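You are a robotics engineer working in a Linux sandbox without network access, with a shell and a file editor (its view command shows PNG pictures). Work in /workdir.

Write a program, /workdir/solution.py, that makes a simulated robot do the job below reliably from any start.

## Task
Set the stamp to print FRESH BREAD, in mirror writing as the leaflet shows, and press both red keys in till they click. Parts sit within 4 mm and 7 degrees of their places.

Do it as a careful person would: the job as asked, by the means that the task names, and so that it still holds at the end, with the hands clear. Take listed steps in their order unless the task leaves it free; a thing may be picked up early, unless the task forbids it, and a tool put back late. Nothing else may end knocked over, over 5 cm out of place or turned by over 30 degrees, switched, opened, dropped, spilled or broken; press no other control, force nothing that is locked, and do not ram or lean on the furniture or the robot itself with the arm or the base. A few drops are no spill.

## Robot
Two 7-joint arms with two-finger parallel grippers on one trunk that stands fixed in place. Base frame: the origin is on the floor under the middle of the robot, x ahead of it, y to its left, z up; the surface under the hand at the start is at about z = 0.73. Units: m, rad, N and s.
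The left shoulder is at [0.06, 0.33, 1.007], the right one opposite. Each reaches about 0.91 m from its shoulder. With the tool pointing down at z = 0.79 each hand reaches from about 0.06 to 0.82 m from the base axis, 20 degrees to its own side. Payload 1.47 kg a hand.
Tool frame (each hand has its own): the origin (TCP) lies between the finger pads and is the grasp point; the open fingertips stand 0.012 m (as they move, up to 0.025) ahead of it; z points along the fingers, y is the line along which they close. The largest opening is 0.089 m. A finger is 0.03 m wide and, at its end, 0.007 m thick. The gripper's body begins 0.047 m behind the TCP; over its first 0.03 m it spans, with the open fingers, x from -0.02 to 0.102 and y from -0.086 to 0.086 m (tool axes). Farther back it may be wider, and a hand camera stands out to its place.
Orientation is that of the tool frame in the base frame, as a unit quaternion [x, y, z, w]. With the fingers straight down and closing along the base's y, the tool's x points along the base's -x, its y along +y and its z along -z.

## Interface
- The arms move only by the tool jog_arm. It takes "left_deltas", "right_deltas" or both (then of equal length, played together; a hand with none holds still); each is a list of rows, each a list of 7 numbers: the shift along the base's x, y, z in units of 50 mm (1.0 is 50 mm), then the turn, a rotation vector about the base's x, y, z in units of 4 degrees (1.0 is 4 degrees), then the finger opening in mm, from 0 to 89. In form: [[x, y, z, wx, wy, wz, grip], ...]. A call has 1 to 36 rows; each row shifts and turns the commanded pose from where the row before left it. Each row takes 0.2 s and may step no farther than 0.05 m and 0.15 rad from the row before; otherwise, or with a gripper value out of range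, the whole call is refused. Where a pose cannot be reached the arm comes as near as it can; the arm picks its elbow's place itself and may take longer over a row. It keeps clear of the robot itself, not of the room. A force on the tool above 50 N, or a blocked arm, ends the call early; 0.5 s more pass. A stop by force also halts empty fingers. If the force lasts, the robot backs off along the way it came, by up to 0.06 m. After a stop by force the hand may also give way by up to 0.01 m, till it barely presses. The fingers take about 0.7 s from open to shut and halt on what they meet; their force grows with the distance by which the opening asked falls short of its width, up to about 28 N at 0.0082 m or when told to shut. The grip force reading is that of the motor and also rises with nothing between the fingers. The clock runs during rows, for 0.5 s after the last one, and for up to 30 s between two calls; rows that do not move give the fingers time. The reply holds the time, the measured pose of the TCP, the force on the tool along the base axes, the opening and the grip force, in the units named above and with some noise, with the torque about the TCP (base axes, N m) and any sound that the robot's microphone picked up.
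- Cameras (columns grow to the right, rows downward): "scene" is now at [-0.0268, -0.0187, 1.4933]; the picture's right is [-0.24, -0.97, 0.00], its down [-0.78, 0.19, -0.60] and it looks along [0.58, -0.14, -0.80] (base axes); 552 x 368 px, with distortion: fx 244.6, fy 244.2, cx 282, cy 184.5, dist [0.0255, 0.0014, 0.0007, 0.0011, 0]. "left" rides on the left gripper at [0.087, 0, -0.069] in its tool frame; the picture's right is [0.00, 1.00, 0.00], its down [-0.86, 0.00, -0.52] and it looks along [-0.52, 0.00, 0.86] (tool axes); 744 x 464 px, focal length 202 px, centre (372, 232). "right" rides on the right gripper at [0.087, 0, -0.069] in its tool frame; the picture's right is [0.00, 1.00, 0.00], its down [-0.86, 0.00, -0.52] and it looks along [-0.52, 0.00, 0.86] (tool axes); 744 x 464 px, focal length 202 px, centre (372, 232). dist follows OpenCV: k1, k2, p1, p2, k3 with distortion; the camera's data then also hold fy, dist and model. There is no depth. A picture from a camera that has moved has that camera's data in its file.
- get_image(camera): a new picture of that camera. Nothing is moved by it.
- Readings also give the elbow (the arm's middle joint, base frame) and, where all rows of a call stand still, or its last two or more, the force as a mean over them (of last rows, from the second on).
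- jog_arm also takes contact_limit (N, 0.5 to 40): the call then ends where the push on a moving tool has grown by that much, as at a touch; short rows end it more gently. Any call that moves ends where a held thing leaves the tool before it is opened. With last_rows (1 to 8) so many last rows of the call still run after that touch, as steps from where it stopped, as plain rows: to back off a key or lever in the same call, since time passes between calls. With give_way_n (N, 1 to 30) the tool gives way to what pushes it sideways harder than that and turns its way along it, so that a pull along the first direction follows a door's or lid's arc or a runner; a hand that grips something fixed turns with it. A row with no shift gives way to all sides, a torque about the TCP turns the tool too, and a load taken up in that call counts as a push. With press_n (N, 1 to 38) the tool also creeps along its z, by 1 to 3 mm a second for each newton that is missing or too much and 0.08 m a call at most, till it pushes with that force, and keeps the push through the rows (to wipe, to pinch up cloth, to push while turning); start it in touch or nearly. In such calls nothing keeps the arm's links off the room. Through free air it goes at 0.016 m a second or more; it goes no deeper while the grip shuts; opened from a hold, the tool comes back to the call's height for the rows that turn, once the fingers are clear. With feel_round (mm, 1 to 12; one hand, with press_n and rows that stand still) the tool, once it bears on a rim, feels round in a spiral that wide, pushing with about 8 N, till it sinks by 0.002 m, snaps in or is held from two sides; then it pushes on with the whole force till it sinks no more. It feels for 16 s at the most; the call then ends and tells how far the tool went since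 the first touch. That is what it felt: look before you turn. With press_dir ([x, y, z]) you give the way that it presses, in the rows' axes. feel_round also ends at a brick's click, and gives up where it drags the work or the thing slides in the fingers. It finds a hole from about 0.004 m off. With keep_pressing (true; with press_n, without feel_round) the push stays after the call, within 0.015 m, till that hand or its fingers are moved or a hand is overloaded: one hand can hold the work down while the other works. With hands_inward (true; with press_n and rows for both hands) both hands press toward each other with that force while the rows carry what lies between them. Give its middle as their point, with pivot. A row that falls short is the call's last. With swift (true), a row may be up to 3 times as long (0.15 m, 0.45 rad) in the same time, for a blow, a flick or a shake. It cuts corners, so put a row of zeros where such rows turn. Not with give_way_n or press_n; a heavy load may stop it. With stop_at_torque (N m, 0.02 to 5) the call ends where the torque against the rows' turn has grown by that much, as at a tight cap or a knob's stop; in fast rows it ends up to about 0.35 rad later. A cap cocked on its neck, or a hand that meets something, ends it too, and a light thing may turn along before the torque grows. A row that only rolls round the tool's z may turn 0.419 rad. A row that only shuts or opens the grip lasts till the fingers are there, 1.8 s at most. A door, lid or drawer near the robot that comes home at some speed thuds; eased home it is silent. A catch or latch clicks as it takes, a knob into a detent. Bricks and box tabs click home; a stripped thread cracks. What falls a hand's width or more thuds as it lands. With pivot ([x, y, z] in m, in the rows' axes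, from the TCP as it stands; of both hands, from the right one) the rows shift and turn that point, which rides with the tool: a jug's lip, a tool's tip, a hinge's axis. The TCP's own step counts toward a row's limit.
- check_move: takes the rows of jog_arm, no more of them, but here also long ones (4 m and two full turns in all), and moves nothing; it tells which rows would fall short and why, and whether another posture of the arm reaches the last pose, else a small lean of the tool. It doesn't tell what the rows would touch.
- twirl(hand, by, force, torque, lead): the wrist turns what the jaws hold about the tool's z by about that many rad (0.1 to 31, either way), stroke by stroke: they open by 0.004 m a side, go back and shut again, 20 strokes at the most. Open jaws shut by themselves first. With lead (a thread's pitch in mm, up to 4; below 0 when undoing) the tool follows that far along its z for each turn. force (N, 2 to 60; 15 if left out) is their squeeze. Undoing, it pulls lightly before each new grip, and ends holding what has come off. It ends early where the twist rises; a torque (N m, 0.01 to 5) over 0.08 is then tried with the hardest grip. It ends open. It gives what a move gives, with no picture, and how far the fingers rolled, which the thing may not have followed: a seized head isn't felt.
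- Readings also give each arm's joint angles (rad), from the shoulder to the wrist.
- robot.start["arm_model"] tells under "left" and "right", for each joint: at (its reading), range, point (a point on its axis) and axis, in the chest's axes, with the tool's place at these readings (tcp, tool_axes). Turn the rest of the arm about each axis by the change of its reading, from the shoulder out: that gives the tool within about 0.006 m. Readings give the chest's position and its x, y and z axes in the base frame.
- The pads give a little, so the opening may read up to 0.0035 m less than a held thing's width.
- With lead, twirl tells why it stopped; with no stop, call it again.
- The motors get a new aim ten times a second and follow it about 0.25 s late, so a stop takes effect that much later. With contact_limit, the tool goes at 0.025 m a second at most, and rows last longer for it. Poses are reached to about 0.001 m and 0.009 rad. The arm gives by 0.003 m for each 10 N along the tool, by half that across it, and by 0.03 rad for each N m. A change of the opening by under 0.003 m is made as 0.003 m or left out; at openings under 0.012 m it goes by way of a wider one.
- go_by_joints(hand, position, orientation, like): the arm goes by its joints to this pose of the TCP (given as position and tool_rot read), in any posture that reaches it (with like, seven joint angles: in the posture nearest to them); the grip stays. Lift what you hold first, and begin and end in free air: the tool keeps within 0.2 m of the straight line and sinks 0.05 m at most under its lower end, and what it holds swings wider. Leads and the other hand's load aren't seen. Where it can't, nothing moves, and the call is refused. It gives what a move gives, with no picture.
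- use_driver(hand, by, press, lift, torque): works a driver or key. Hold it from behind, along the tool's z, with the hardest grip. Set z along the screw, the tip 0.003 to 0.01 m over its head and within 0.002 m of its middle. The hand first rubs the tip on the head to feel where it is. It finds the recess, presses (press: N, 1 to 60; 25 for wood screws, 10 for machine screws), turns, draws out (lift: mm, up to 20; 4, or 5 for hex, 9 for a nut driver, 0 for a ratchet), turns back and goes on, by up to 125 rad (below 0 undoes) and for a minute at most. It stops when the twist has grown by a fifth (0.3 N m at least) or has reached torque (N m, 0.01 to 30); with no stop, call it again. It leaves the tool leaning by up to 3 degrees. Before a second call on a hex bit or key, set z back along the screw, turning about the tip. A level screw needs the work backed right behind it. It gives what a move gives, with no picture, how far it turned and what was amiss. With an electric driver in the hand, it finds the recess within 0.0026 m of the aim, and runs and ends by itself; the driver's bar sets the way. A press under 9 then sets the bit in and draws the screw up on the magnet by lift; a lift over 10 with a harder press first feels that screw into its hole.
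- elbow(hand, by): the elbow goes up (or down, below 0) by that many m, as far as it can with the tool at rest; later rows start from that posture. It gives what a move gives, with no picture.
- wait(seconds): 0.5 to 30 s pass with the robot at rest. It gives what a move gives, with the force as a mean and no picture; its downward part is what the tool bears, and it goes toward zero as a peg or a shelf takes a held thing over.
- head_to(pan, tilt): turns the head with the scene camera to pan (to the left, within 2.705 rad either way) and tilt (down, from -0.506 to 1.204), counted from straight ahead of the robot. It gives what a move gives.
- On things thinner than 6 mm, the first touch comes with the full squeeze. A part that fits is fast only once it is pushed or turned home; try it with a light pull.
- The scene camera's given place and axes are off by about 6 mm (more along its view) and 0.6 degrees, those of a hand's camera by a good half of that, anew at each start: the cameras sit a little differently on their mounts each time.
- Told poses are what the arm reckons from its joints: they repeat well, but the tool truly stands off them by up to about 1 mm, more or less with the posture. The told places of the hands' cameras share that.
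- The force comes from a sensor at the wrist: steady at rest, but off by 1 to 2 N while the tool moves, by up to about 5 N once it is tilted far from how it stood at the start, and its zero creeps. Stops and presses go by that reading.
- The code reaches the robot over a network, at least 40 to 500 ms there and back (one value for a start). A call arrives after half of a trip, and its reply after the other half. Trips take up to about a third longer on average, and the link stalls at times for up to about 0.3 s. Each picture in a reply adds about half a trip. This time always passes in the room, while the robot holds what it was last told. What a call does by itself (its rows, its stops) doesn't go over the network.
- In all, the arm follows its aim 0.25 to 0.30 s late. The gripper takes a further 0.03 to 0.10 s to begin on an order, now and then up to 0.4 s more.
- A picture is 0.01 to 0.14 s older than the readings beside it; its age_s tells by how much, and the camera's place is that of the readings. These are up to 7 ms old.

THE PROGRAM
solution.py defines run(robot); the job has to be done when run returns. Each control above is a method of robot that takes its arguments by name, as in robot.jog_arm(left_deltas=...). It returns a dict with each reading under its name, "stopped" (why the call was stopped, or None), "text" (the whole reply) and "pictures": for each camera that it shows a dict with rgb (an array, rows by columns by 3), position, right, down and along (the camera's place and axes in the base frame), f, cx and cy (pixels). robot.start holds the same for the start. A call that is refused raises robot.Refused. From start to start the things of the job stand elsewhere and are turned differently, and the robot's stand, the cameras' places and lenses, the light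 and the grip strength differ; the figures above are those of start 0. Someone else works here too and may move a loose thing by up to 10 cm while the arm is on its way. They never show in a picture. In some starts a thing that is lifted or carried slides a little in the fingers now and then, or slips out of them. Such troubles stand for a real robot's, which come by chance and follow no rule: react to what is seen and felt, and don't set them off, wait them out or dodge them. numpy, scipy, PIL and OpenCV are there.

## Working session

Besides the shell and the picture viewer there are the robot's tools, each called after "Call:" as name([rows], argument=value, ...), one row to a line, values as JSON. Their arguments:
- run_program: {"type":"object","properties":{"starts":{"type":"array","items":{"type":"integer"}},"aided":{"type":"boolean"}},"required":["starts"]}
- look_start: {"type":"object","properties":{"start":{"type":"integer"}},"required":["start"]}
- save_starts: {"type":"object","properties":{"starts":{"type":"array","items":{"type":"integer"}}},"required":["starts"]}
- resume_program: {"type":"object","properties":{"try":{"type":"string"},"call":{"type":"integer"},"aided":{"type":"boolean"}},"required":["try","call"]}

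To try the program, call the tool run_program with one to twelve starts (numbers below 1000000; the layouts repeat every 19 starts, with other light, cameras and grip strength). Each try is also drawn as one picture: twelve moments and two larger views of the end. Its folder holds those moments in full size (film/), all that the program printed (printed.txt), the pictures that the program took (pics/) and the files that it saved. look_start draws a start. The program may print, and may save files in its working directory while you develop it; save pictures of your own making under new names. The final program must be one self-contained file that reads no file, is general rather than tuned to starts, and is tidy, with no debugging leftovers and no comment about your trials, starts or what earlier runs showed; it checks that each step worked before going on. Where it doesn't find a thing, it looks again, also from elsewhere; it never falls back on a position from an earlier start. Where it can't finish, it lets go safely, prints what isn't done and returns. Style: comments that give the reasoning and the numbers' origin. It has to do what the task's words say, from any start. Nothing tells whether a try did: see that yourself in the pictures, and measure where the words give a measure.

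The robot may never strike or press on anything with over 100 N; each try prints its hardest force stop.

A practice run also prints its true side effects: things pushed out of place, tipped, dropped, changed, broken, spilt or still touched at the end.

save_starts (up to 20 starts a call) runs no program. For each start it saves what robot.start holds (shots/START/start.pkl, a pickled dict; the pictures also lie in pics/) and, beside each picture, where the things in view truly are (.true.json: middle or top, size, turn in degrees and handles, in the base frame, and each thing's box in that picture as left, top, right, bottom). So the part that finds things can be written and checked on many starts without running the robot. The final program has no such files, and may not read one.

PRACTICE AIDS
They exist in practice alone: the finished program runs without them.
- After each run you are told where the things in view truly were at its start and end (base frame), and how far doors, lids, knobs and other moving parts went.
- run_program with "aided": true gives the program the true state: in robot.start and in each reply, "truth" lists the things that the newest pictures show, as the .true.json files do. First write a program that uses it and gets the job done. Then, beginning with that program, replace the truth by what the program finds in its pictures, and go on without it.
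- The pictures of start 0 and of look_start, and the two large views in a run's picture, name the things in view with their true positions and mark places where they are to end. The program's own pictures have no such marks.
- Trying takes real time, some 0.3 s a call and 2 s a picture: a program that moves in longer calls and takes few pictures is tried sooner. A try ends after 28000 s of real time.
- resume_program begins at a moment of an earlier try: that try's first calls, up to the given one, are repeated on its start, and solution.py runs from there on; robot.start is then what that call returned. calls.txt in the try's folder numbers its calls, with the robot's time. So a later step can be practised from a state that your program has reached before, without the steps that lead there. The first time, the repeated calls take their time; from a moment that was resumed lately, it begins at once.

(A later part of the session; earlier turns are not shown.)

```bash
cd /workdir; ls runs/002_start0 runs/002_start0/*/; cat runs/002_start0/calls.txt | head -40; head -c 1500 runs/002_start0/printed.txt
```

```text
runs/002_start0:
calls.txt
film
film.png
pics
printed.txt
solution.py

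runs/002_start0/film/:
00_0s.png
01_6s.png
02_6s.png
03_14s.png
04_14s.png
05_19s.png
06_19s.png
07_26s.png
08_26s.png
09_35s.png
10_35s.png
11_38s.png

runs/002_start0/pics/:
000_left.json
000_left.png
000_right.json
000_right.png
000_scene.json
000_scene.png
003_right.json
003_right.png
006_right.json
006_right.png
008_right.json
008_right.png
010_right.json
010_right.png
013_right.json
013_right.png
015_right.json
015_right.png
018_right.json
018_right.png
020_right.json
020_right.png
023_right.json
023_right.png
025_right.json
025_right.png
027_right.json
027_right.png
030_right.json
030_right.png
032_right.json
032_right.png
1 2.1 s jog_arm
2 4.6 s jog_arm
3 4.9 s get_image
4 6.5 s jog_arm
5 6.7 s get_image
6 8.2 s jog_arm
7 8.4 s get_image
8 10.7 s jog_arm
9 10.9 s get_image
10 13.9 s jog_arm
11 14.1 s get_image
12 16.2 s jog_arm
13 16.4 s get_image
14 19.1 s jog_arm
15 19.4 s get_image
16 23.4 s jog_arm
17 23.5 s get_image
18 26.1 s jog_arm
19 26.3 s get_image
20 27.5 s jog_arm
21 27.7 s get_image
22 30.1 s jog_arm
23 30.2 s get_image
24 34.6 s jog_arm
25 34.8 s get_image
26 37.8 s jog_arm
27 38.0 s get_image
['Refused', 'start']
[{'name': 'word stamp', 'centre': [0.609, -0.062, 0.749], 'size': [0.166, 0.112, 0.038], 'yaw': -87.0, 'tilt': 0, 'foot_top_z': [0.73, 0.768]}, {'name': 'letter h block', 'centre': [0.692, -0.378, 0.744], 'size': [0.024, 0.03, 0.027], 'yaw': 71.0, 'tilt': 0, 'foot_top_z': [0.73, 0.757]}, {'name': 'letter s block', 'centre': [0.668, -0.225, 0.744], 'size': [0.024, 0.03, 0.027], 'yaw': 133.0, 'tilt': 0, 'foot_top_z': [0.73, 0.757]}, {'name': 'letter e block', 'centre': [0.63, -0.398, 0.744], 'size': [0.024, 0.03, 0.027], 'yaw': 166.0, 'tilt': 0, 'foot_top_z': [0.73, 0.757]}, {'name': 'letter r block', 'centre': [0.506, -0.048, 0.744], 'size':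 [0.024, 0.03, 0.027], 'yaw': -49.0, 'tilt': 0, 'foot_top_z': [0.73, 0.757]}, {'name': 'letter f block', 'centre': [0.735, 0.129, 0.744], 'size': [0.024, 0.03, 0.027], 'yaw': -127.0, 'tilt': 0, 'foot_top_z': [0.73, 0.757]}, {'name': 'letter d block', 'centre': [0.587, -0.235, 0.744], 'size': [0.024, 0.03, 0.027], 'yaw': -158.0, 'tilt': 0, 'foot_top_z': [0.73, 0.757]}, {'name': 'letter a block', 'centre': [0.589, -0.471, 0.744], 'size': [0.024, 0.03, 0.027], 'yaw': -41.0, 'tilt': 0, 'foot_top_z': [0.73, 0.757]}, {'name': 'letter e block', 'centre': [0.718, -0.004, 0.744], 'size': [0.024, 0.03, 0.027], 'yaw': -158.0, 'tilt': 0, 'foot_top_z': [0.73, 0.757]}, {'name': 'letter r block', 'centre': [0.4, 0.009, 0.744], 'size': [0.024, 0.03, 0.027], 'yaw': 153.0, 'tilt': 0, 'foot_top_z': [0.73, 0.757]}, {'name': 'letter b block
```

View /workdir/runs/002_start0/film.png

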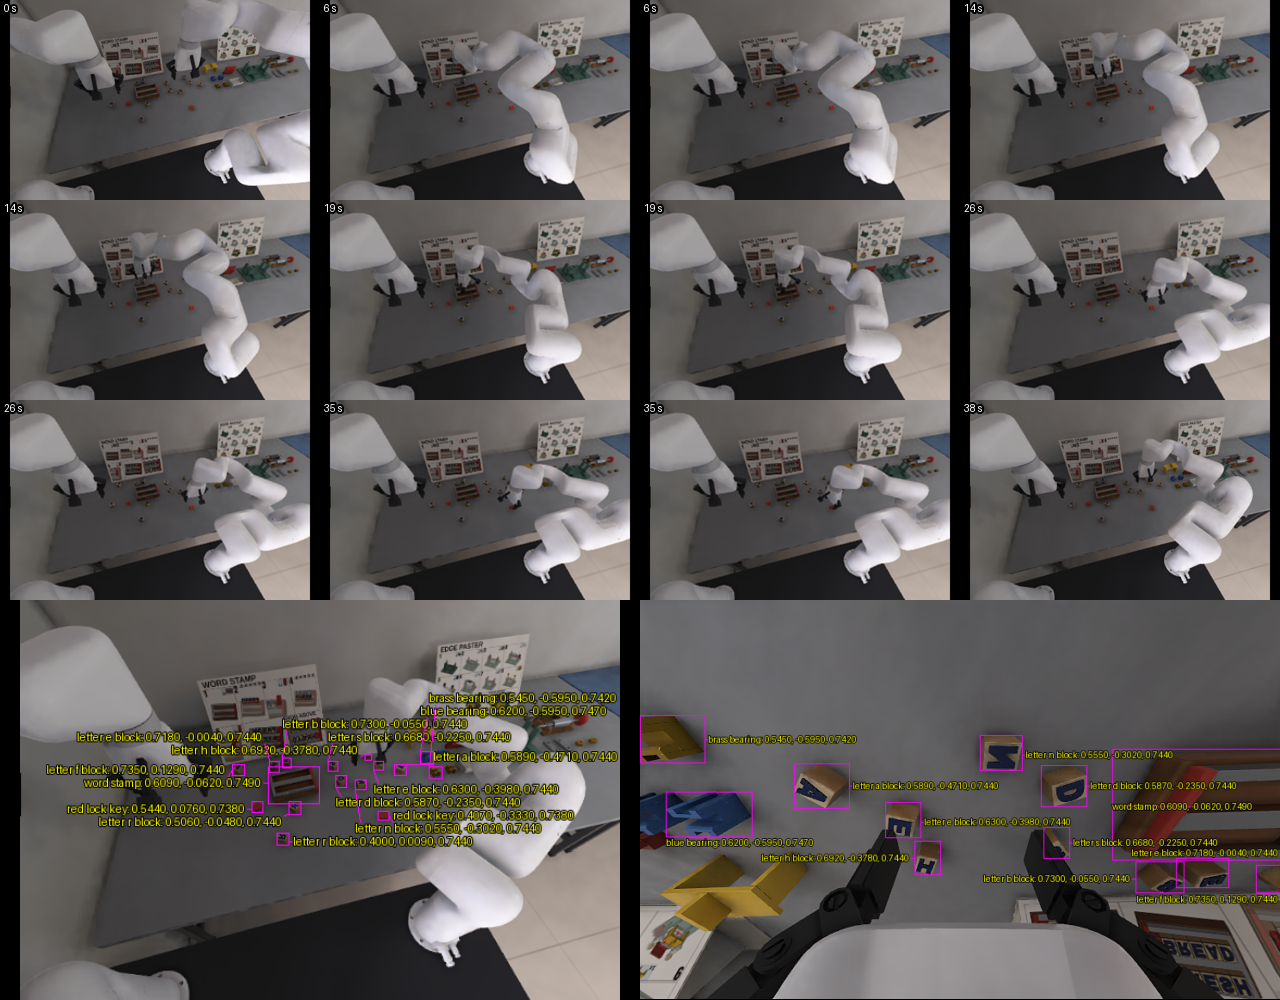

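```bash
cd /workdir; python3 -c "
import cv2,numpy as np
ims=[cv2.imread(f'runs/002_start0/pics/{n:03d}_right.png') for n in (3,6,8,10)]
ims=[cv2.rotate(i,cv2.ROTATE_180) for i in ims]
cv2.imwrite('v/a.png',np.vstack([np.hstack(ims[r*2:r*2+2]) for r in range(2)]))
"
```

```text
(no output)
```

View /workdir/v/a.png

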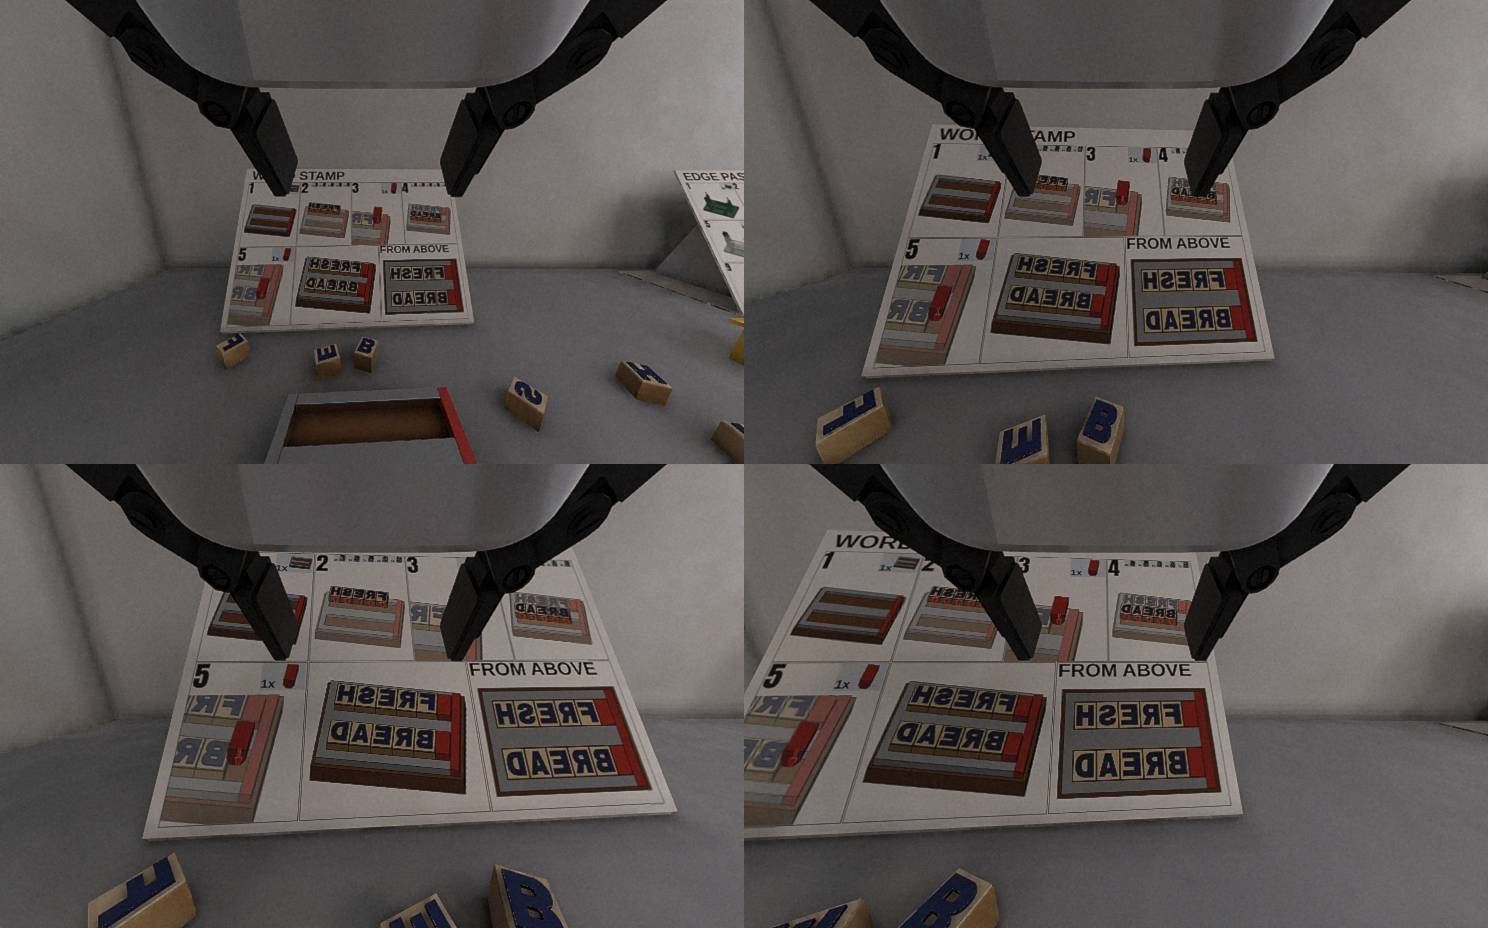

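```bash
cd /workdir; python3 -c "
import cv2,numpy as np
def g(n): 
    i=cv2.imread(f'runs/002_start0/pics/{n:03d}_right.png'); return (255*(i/255.)**0.7).astype('uint8')
ims=[g(n) for n in (13,15,18,20)]
cv2.imwrite('v/a.png',np.vstack([np.hstack(ims[r*2:r*2+2]) for r in range(2)]))
ims=[cv2.resize(g(n)[80:312,186:558],None,fx=2,fy=2,interpolation=cv2.INTER_CUBIC) for n in (23,25,27,30)]
cv2.imwrite('v/b.png',np.vstack([np.hstack(ims[r*2:r*2+2]) for r in range(2)]))
"
```

```text
(no output)
```

View /workdir/v/a.png

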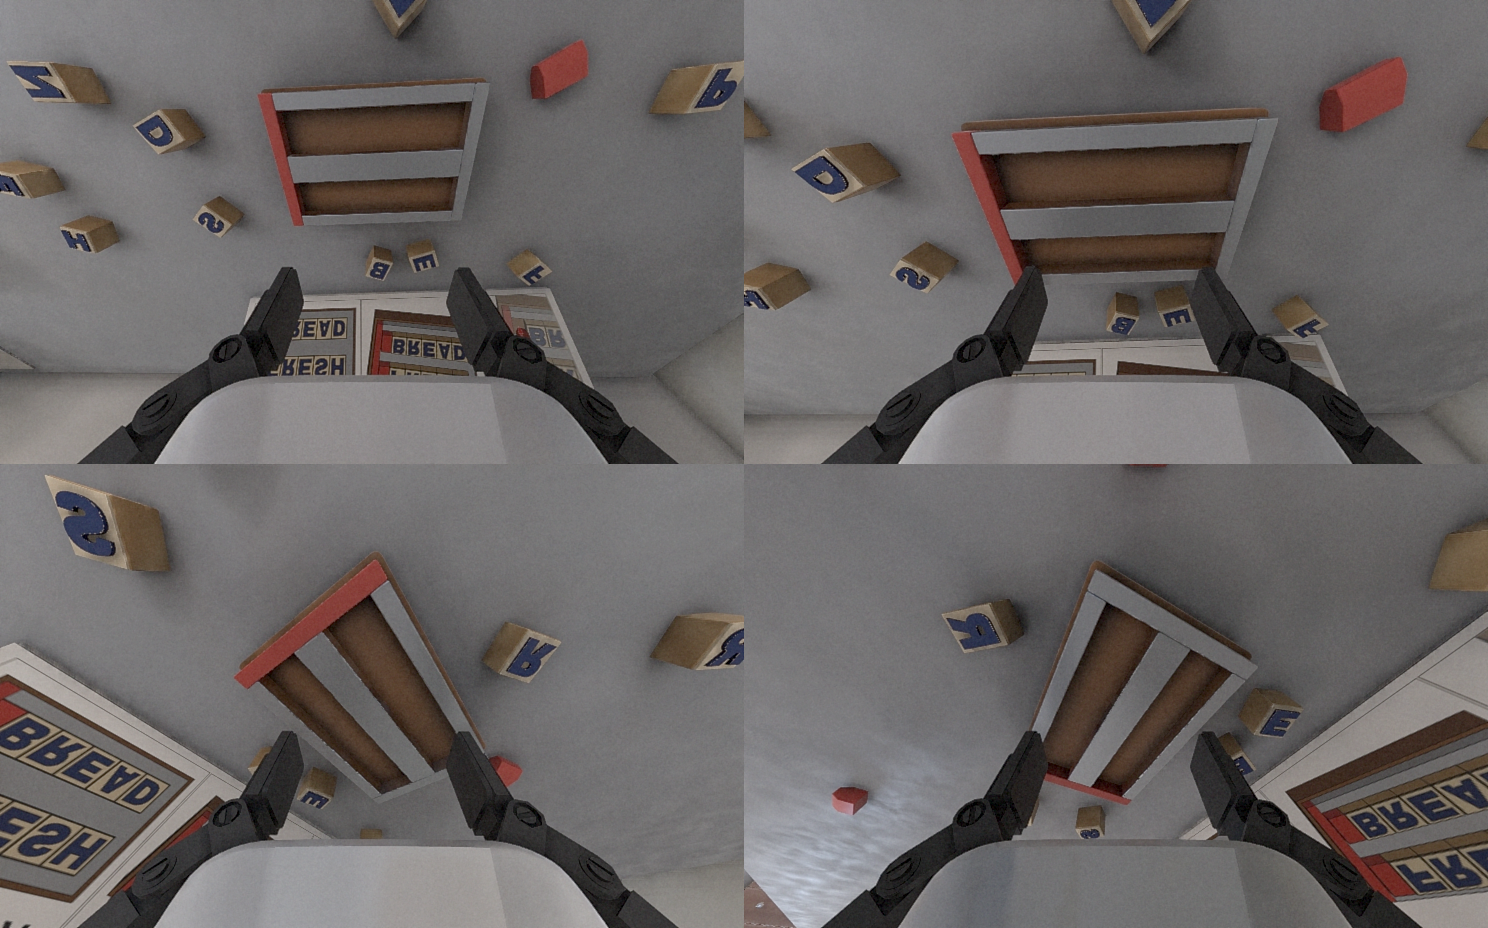

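View /workdir/v/b.png

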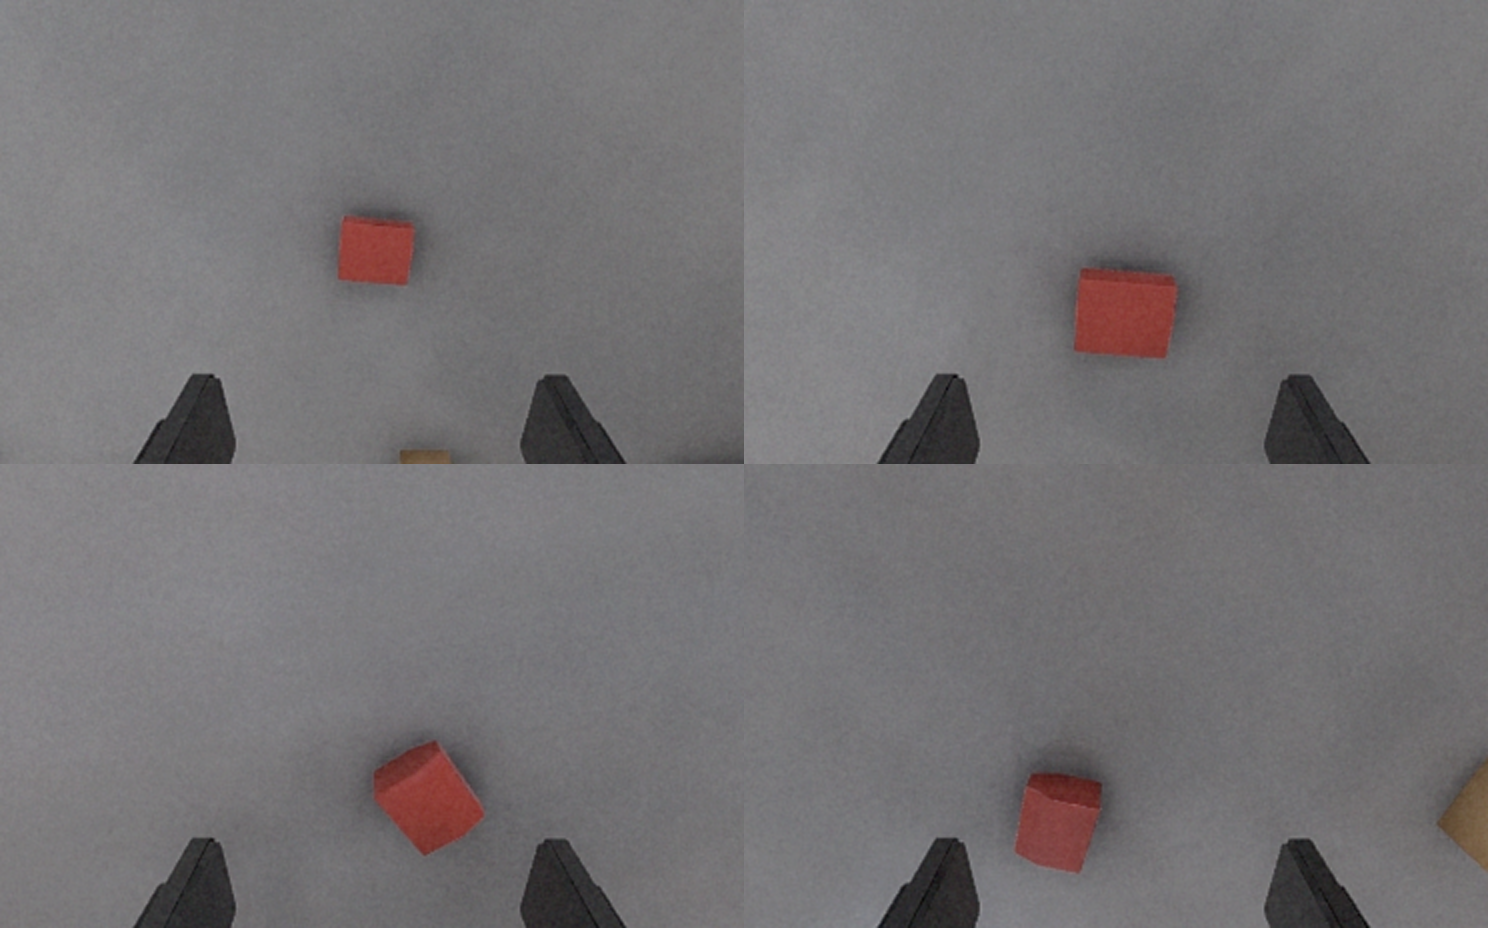

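```bash
cd /workdir; cat > kin.py <<'EOF'
import numpy as np, pickle
from scipy.spatial.transform import Rotation as Rot
def fk(m,q,chest=np.array([0,0,1.0071])):
    R=np.eye(3); t=np.zeros(3); pts=[]; axs=[]
    for p,a,q0,qq in zip(m['point'],m['axis'],m['at'],q):
        p=np.array(p);a=np.array(a)/np.linalg.norm(a)
        pts.append(R@p+t+chest); axs.append(R@a)
        Rj=Rot.from_rotvec(a*(qq-q0)).as_matrix()
        t=t+R@(p-Rj@p); R=R@Rj
    return R@np.array(m['tcp'])+t+chest, R@np.array(m['tool_axes']).T, np.array(pts), np.array(axs)
if __name__=='__main__':
    np.set_printoptions(precision=4,suppress=True)
    s=pickle.load(open('shots/0/start.pkl','rb'))
    for h in ['left','right']:
        for x in fk(s['arm_model'][h],np.zeros(7)): print(x)
    for x in fk(s['arm_model']['left'],[0.876, -0.499, -0.323, 2.192, -0.157, 1.429, -2.532]): print(x)
    import json
    for i in range(19):
        s=pickle.load(open(f'shots/{i}/start.pkl','rb'))
        T=[t for c in ['scene','left','right'] for t in json.load(open(f'shots/{i}/pics/000_{c}.true.json'))['things']]
        n=[t['centre'] for t in T if t['name']=='letter n block']
        print(i,n[:1],s['left_position'],s['left_elbow'],s['right_position'],s['right_elbow'],s['left_tool_rot'],s['right_tool_rot'],s['chest position'],s['pictures']['left']['f'],s['pictures']['left'].get('dist'),s['pictures']['left']['rgb'].shape)
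EOF
python3 kin.py
cat > solution.py <<'EOF'
import numpy as np, pickle, cv2
from scipy.spatial.transform import Rotation as Rot

def down(yaw, pitch=0):
    # yaw 0: tool x along -x
    return Rot.from_euler('z', yaw, degrees=True) * Rot.from_euler('y', -pitch, degrees=True) * Rot.from_quat([0,1,0,0])

class A:
    def __init__(s, robot):
        s.r = robot; s.last = robot.start; s.log=[]
    def move(s, h, p, R, g=89, **kw):
        p0 = np.array(s.last[h+'_position']); R0 = Rot.from_quat(s.last[h+'_tool_rot'])
        d = np.array(p)-p0; w = (R*R0.inv()).as_rotvec()
        n = int(max(1, np.ceil(np.linalg.norm(d)/0.04), np.ceil(np.linalg.norm(w)/0.13)))
        row = list(d/n/0.05)+list(np.degrees(w)/n/4)+[g]
        while n>0:
            k=min(n,36); n-=k
            s.last = s.r.jog_arm(**{h+'_deltas':[row]*k+[[0]*6+[g]]*2}, **kw)
        print(h, np.round(p,4), s.last[h+'_position'], s.last['stopped'], s.last['time'], s.last[h+'_joint angles'], s.last[h+'_opening'])
        return s.last
    def pic(s, h):
        r = s.r.get_image(camera=h)
        s.log.append((h,r['pictures'][h],{k:v for k,v in s.last.items() if k not in('pictures','arm_model')}))
        return r

def run(robot):
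    a = A(robot)
    for pan,tilt in [(0.6,0.6),(1.4,0.5),(2.3,0.5),(1.4,0.0),(-1.2,0.6),(0,0.3)]:
        robot.head_to(pan=pan,tilt=tilt); a.pic('scene')
    h='right'
    a.move(h,[0.62,-0.06,0.98],down(0,0))
    a.move(h,[0.74,-0.06,0.98],down(0,45))
    for y in (0.03,-0.06,-0.15):
        a.move(h,[0.82,y,0.96],down(0,45)); a.pic(h)
    a.move(h,[0.62,-0.06,0.9],down(0,0))
    for yaw in (0,-45,-90,-135,-180,-225,-270):
        a.move(h,[0.61,-0.06,0.81],down(yaw,0)); a.pic(h)
    for yaw in (-180,-90,0):
        a.move(h,[0.61,-0.06,0.87],down(yaw,0)); a.pic(h)
    a.move(h,[0.45,-0.2,0.87],down(0,0))
    for g in (89,60,45,30,24,15,0):
        a.move(h,[0.45,-0.2,0.87],down(0,0),g); a.last=robot.wait(seconds=1); a.pic(h)
    print(robot.check_move(right_deltas=[[8,0,0,0,0,0,50],[0,3,-2,0,0,0,50]]))
    pickle.dump(a.log,open('log.pkl','wb'))
EOF
```

```text
[-0.041   0.3301  1.8893]
[[-1.     -0.0001 -0.    ]
 [ 0.0001 -1.     -0.    ]
 [-0.     -0.      1.    ]]
[[ 0.06    0.33    1.0071]
 [ 0.06    0.33    1.0071]
 [ 0.06    0.33    1.3001]
 [ 0.1125  0.33    1.3001]
 [ 0.035   0.33    1.6425]
 [ 0.035   0.33    1.6425]
 [-0.041   0.33    1.7395]]
[[ 0.      0.     -1.    ]
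 [-0.      1.      0.    ]
 [-0.     -0.     -1.    ]
 [-0.      1.      0.    ]
 [ 0.0001  0.0001 -1.    ]
 [ 0.      1.      0.    ]
 [ 0.      0.     -1.    ]]
[-0.041  -0.33    1.8894]
[[-1.     -0.0001 -0.0001]
 [ 0.0001 -1.     -0.    ]
 [-0.0001 -0.      1.    ]]
[[ 0.06   -0.33    1.0071]
 [ 0.06   -0.33    1.0071]
 [ 0.06   -0.33    1.3001]
 [ 0.1126 -0.3301  1.3001]
 [ 0.035  -0.33    1.6425]
 [ 0.035  -0.33    1.6425]
 [-0.041  -0.33    1.7396]]
[[ 0.      0.      1.    ]
 [ 0.0001  1.      0.    ]
 [ 0.     -0.      1.    ]
 [ 0.0001  1.      0.    ]
 [-0.      0.      1.    ]
 [ 0.0001  1.     -0.    ]
 [-0.0001 -0.      1.    ]]
[0.3667 0.1804 1.0685]
[[-1.      0.0029  0.0011]
 [ 0.0029  1.      0.0028]
 [-0.0011  0.0028 -1.    ]]
[[ 0.06    0.33    1.0071]
 [ 0.06    0.33    1.0071]
 [-0.0298  0.4377  1.2643]
 [ 0.0111  0.4148  1.2882]
 [ 0.3042  0.2234  1.3154]
 [ 0.3042  0.2234  1.3154]
 [ 0.3665  0.1801  1.2183]]
[[ 0.      0.     -1.    ]
 [ 0.7682  0.6403  0.    ]
 [ 0.3064 -0.3676 -0.8781]
 [ 0.55    0.8212 -0.1519]
 [-0.8101  0.5689  0.142 ]
 [ 0.575   0.8182  0.0029]
 [-0.0011 -0.0028  1.    ]]
0 [[0.555, -0.302, 0.744]] [0.3738, 0.1171, 1.0692] [0.048, 0.3922, 1.2982] [0.4019, -0.2291, 1.0644] [0.0621, -0.482, 1.2629] [0.0, 1.0, 0.0, 0.0] [-0.001, 1.0, 0.0, 0.0] [-0.0, -0.0, 1.0071] 201.7 None (464, 744, 3)
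1 [[0.655, -0.152, 0.744]] [0.4537, 0.2378, 1.0137] [0.0761, 0.4341, 1.2851] [0.4551, -0.0842, 1.0339] [0.0931, -0.3089, 1.3018] [0.0, 1.0, -0.001, 0.0] [0.0, 1.0, 0.0, 0.0] [-0.0001, -0.0001, 1.0072] 201.7 None (464, 744, 3)
2 [[0.555, -0.252, 0.744]] [0.4887, 0.2155, 0.9814] [0.1451, 0.4661, 1.257] [0.4106, -0.2128, 1.0781] [0.0712, -0.465, 1.272] [-0.001, 1.0, 0.0, 0.0] [-0.001, 1.0, 0.0, 0.0] [0.0001, 0.0001, 1.0069] 201.7 None (464, 744, 3)
3 [[0.555, -0.152, 0.744]] [0.426, 0.1814, 1.0011] [0.0432, 0.361, 1.303] [0.4374, -0.1526, 1.07] [0.095, -0.408, 1.292] [-0.001, 1.0, 0.0, 0.0] [0.001, 1.0, 0.0, 0.001] [0.0001, 0.0001, 1.007] 201.7 None (464, 744, 3)
4 [[0.605, -0.152, 0.744]] [0.4077, 0.2192, 1.0694] [0.0131, 0.3822, 1.2961] [0.4544, -0.2084, 0.9794] [0.138, -0.494, 1.2431] [0.0, 1.0, 0.0, 0.0] [0.0, 1.0, 0.0, 0.0] [-0.0002, 0.0, 1.0069] 201.7 None (464, 744, 3)
5 [[0.605, -0.202, 0.744]] [0.4135, 0.2076, 1.0858] [0.0219, 0.376, 1.2991] [0.4428, -0.1353, 1.0231] [0.0751, -0.348, 1.304] [0.0, 1.0, 0.001, 0.002] [0.0, 1.0, 0.0, 0.0] [-0.0001, 0.0001, 1.007] 201.7 None (464, 744, 3)
6 [[0.605, -0.302, 0.744]] [0.4507, 0.1063, 1.0347] [0.08, 0.3171, 1.3041] [0.4147, -0.2054, 1.0822] [0.0751, -0.4579, 1.2751] [-0.004, 1.0, 0.0, 0.0] [-0.001, 1.0, 0.0, 0.001] [-0.0001, 0.0001, 1.0071] 201.7 None (464, 744, 3)
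7 [[0.555, -0.202, 0.744]] [0.441, 0.1403, 1.0519] [0.067, 0.3459, 1.3039] [0.4142, -0.2076, 1.086] [0.0779, -0.4628, 1.2731] [-0.001, 1.0, 0.0, 0.0] [0.0, 1.0, 0.0, 0.0] [-0.0, -0.0001, 1.007] 201.7 None (464, 744, 3)
8 [[0.605, -0.252, 0.744]] [0.4282, 0.1768, 1.0615] [0.042, 0.3611, 1.3029] [0.4349, -0.1583, 1.0513] [0.095, -0.4168, 1.29] [-0.001, 1.0, -0.001, 0.001] [0.0, 1.0, 0.0, 0.001] [-0.0001, -0.0001, 1.007] 201.7 None (464, 744, 3)
9 [[0.555, -0.152, 0.744]] [0.4063, 0.2229, 1.0869] [0.027, 0.4129, 1.2911] [0.4346, -0.1602, 1.0526] [0.0941, -0.4181, 1.2891] [-0.001, 1.0, 0.0, 0.0] [0.0, 1.0, 0.0, 0.001] [0.0001, -0.0001, 1.0068] 201.7 None (464, 744, 3)
10 [[0.555, -0.102, 0.744]] [0.4441, 0.3375, 1.0405] [0.032, 0.2261, 1.284] [0.5362, -0.0847, 1.0203] [0.169, -0.3021, 1.283] [-0.001, 1.0, 0.0, 0.0] [-0.001, 1.0, 0.0, 0.0] [0.0, -0.0, 1.007] 201.7 None (464, 744, 3)
11 [[0.555, -0.252, 0.744]] [0.455, 0.2012, 1.0556] [0.0739, 0.393, 1.2979] [0.4235, -0.1866, 1.0461] [0.0849, -0.448, 1.279] [0.0, 1.0, 0.0, 0.0] [-0.002, 1.0, 0.002, 0.001] [0.0, 0.0, 1.007] 201.7 None (464, 744, 3)
12 [[0.555, -0.202, 0.744]] [0.4638, 0.2398, 1.0051] [0.0842, 0.4311, 1.286] [0.4428, -0.1349, 0.9831] [0.078, -0.3409, 1.3039] [0.0, 1.0, 0.0, 0.0] [0.0, 1.0, -0.001, 0.0] [0.0, -0.0001, 1.0071] 201.7 None (464, 744, 3)
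13 [[0.605, -0.252, 0.744]] [0.4435, 0.1289, 1.0394] [0.0769, 0.3469, 1.3039] [0.4985, -0.3642, 1.0013] [0.0841, -0.466, 1.2699] [0.0, 1.0, 0.0, -0.001] [0.001, 1.0, 0.001, 0.001] [-0.0001, -0.0002, 1.0069] 201.7 None (464, 744, 3)
14 [[0.555, -0.252, 0.744]] [0.4315, 0.1668, 1.0527] [0.0489, 0.3561, 1.303] [0.432, -0.1666, 1.0292] [0.0889, -0.4209, 1.289] [0.0, 1.0, 0.0, 0.0] [0.0, 1.0, 0.0, 0.0] [0.0001, 0.0001, 1.0069] 201.7 None (464, 744, 3)
15 [[0.555, -0.252, 0.744]] [0.5881, 0.2002, 0.9818] [0.19, 0.348, 1.274] [0.4636, -0.2675, 1.022] [0.099, -0.4879, 1.2559] [-0.001, 1.0, 0.0, 0.0] [0.0, 1.0, 0.0, 0.0] [0.0003, -0.0, 1.0069] 201.7 None (464, 744, 3)
16 [[0.555, -0.152, 0.744]] [0.3671, 0.1345, 1.0811] [0.041, 0.4071, 1.294] [0.4191, -0.1973, 1.0283] [0.079, -0.4561, 1.2759] [0.001, 1.0, 0.001, 0.0] [-0.001, 1.0, 0.0, 0.002] [0.0001, -0.0001, 1.007] 201.7 None (464, 744, 3)
17 [[0.555, -0.052, 0.744]] [0.3174, 0.6364, 1.0402] [0.0508, 0.3041, 1.3029] [0.4491, -0.1115, 1.0126] [0.08, -0.3209, 1.3039] [0.0, 1.0, 0.0, 0.0] [-0.001, 1.0, 0.0, 0.001] [-0.0002, 0.0001, 1.0071] 201.7 None (464, 744, 3)
18 [[0.605, -0.252, 0.744]] [0.4343, 0.1611, 1.0374] [0.0532, 0.352, 1.3041] [0.4104, -0.2132, 1.0756] [0.071, -0.466, 1.2709] [-0.001, 1.0, 0.0, 0.001] [-0.001, 1.0, 0.0, 0.0] [0.0, -0.0001, 1.0069] 201.7 None (464, 744, 3)
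```

Call:
run_program(starts=[0])

```text
start 0: the program ran to its end; ended at 83 s after 64 calls; force stops 0; side effects: none; picture: runs/003_start0/film.png
truly, at the start (base frame, m): word stamp middle [0.609, -0.062, 0.749], turned -87.0 degrees; letter h block middle [0.692, -0.378, 0.744], turned 71.0 degrees; letter s block middle [0.668, -0.225, 0.744], turned 133.0 degrees; letter e block middle [0.63, -0.398, 0.744], turned 166.0 degrees; letter r block middle [0.506, -0.048, 0.744], turned -49.0 degrees; letter f block middle [0.735, 0.129, 0.744], turned -127.0 degrees; letter d block middle [0.587, -0.235, 0.744], turned -158.0 degrees; letter a block middle [0.589, -0.471, 0.744], turned -41.0 degrees; letter e block middle [0.718, -0.004, 0.744], turned -158.0 degrees; letter r block middle [0.4, 0.009, 0.744], turned 153.0 degrees; letter b block middle [0.73, -0.055, 0.744], turned 71.0 degrees; red lock key middle [0.407, -0.333, 0.738], turned 175.0 degrees; red lock key middle [0.544, 0.076, 0.738], turned -150.0 degrees; letter n block middle [0.555, -0.302, 0.744], turned -1.0 degrees; letter p block middle [0.555, 0.184, 0.744], turned -84.0 degrees
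truly, at the end (base frame, m): word stamp middle [0.609, -0.062, 0.749], turned -87.0 degrees; letter h block middle [0.692, -0.378, 0.744], turned 71.0 degrees; letter s block middle [0.668, -0.225, 0.744], turned 133.0 degrees; letter e block middle [0.63, -0.398, 0.744], turned 166.0 degrees; letter r block middle [0.506, -0.048, 0.744], turned -49.0 degrees; letter f block middle [0.735, 0.129, 0.744], turned -127.0 degrees; letter d block middle [0.587, -0.235, 0.744], turned -158.0 degrees; letter a block middle [0.589, -0.471, 0.744], turned -41.0 degrees; letter e block middle [0.718, -0.004, 0.744], turned -158.0 degrees; letter r block middle [0.4, 0.009, 0.744], turned 153.0 degrees; letter b block middle [0.73, -0.055, 0.744], turned 71.0 degrees; red lock key middle [0.407, -0.333, 0.738], turned 175.0 degrees; red lock key middle [0.544, 0.076, 0.738], turned -150.0 degrees; letter n block middle [0.555, -0.302, 0.744], turned -1.0 degrees; letter p block middle [0.555, 0.184, 0.744], turned -84.0 degrees; brass bearing middle [0.545, -0.595, 0.742], turned -85.0 degrees
.0888
right [ 0.61 -0.06  0.81] [0.6102, -0.0604, 0.8095] None 29.0 [0.578, 0.658, -0.15, 1.587, 0.115, 0.904, -2.756] 0.0888
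right [ 0.61 -0.06  0.81] [0.6104, -0.0587, 0.8108] None 31.9 [0.696, 0.677, -0.3, 1.578, 0.236, 0.922, -2.04] 0.0888
right [ 0.61 -0.06  0.81] [0.6097, -0.0604, 0.8091] None 34.6 [0.81, 0.703, -0.447, 1.581, 0.354, 0.935, -1.333] 0.0888
right [ 0.61 -0.06  0.81] [0.6103, -0.0598, 0.8102] None 37.4 [0.915, 0.749, -0.592, 1.564, 0.476, 0.976, -0.606] 0.0888
right [ 0.61 -0.06  0.81] [0.6104, -0.0601, 0.8103] None 40.0 [1.004, 0.803, -0.726, 1.55, 0.599, 1.025, 0.103] 0.0888
right [ 0.61 -0.06  0.81] [0.6091, -0.06, 0.8106] None 42.8 [1.089, 0.864, -0.857, 1.546, 0.716, 1.07, 0.834] 0.0888
right [ 0.61 -0.06  0.81] [0.6097, -0.06, 0.8098] None 45.5 [1.157, 0.937, -0.977, 1.534, 0.827, 1.126, 1.573] 0.0888
right [ 0.61 -0.06  0.87] [0.6104, -0.0596, 0.87] None 49.5 [1.035, 0.731, -0.791, 1.503, 0.548, 1.143, 0.143] 0.0888
right [ 0.61 -0.06  0.87] [0.6094, -0.0604, 0.8695] None 53.5 [0.848, 0.634, -0.515, 1.525, 0.34, 1.075, -1.319] 0.0888
right [ 0.61 -0.06  0.87] [0.6098, -0.0602, 0.87] None 57.4 [0.649, 0.583, -0.248, 1.536, 0.157, 1.04, -2.78] 0.0888
right [ 0.45 -0.2   0.87] [0.45, -0.1992, 0.8698] None 60.0 [0.625, -0.052, -0.302, 2.4, -0.017, 0.794, -2.806] 0.0888
right [ 0.45 -0.2   0.87] [0.4503, -0.2002, 0.8697] None 61.3 [0.623, -0.052, -0.302, 2.4, -0.019, 0.794, -2.808] 0.0888
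right [ 0.45 -0.2   0.87] [0.4501, -0.2002, 0.8697] None 64.6 [0.623, -0.058, -0.3, 2.409, -0.024, 0.784, -2.803] 0.0599
right [ 0.45 -0.2   0.87] [0.4502, -0.2001, 0.8697] None 67.9 [0.623, -0.056, -0.298, 2.405, -0.035, 0.787, -2.791] 0.0448
right [ 0.45 -0.2   0.87] [0.4493, -0.2003, 0.8708] None 71.2 [0.623, -0.058, -0.3, 2.402, -0.021, 0.796, -2.806] 0.03
right [ 0.45 -0.2   0.87] [0.4505, -0.2002, 0.8698] None 74.4 [0.623, -0.052, -0.302, 2.4, -0.019, 0.794, -2.808] 0.024
right [ 0.45 -0.2   0.87] [0.4505, -0.1993, 0.8697] None 77.7 [0.623, -0.052, -0.3, 2.4, -0.019, 0.794, -2.806] 0.0149
right [ 0.45 -0.2   0.87] [0.4492, -0.2002, 0.8706] None 80.9 [0.623, -0.056, -0.298, 2.4, -0.031, 0.801, -2.786] 0.0
{'stopped': None, 'text': 'right hand would fall short: row 1, 2 (row 1: the arm is stretched; short by 0.086 m and 0.0 rad; no clear posture reaches the last pose from here)', 'right hand would fall short': 'row 1, 2 (row 1: the arm is stretched; short by 0.086 m and 0.0 rad; no clear posture reaches the last pose from here)', 'pictures': {}}
```

```bash
cd /workdir; ls runs/003_start0; cat > mont.py <<'EOF'
import cv2,numpy as np
def gam(i,g=0.7): return (255*(i/255.)**g).astype('uint8')
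def mont(ims,nc,out,scale=1):
    ims=list(ims)
    H=max(i.shape[0] for i in ims);W=max(i.shape[1] for i in ims)
    ims=[cv2.copyMakeBorder(i if i.ndim==3 else cv2.cvtColor(i,cv2.COLOR_GRAY2RGB),0,H-i.shape[0],0,W-i.shape[1],0) for i in ims]
    while len(ims)%nc: ims.append(ims[0]*0)
    m=np.vstack([np.hstack(ims[r:r+nc]) for r in range(0,len(ims),nc)])
    if scale!=1: m=cv2.resize(m,None,fx=scale,fy=scale,interpolation=cv2.INTER_CUBIC if scale>1 else cv2.INTER_AREA)
    cv2.imwrite(out,m[...,::-1])
EOF
python3 -c "
import pickle;from mont import *
L=pickle.load(open('runs/003_start0/log.pkl','rb'))
mont([gam(l[1]['rgb']) for l in L[:6]],3,'v/a.png')
mont([gam(l[1]['rgb'])[::-1,::-1][60:,100:644] for l in L[6:9]],2,'v/b.png',1.7)
mont([gam(l[1]['rgb'])[200:420,222:522] for l in L[19:]],4,'v/c.png',1.5)
"
```

```text
calls.txt
film
film.png
log.pkl
pics
printed.txt
solution.py
```

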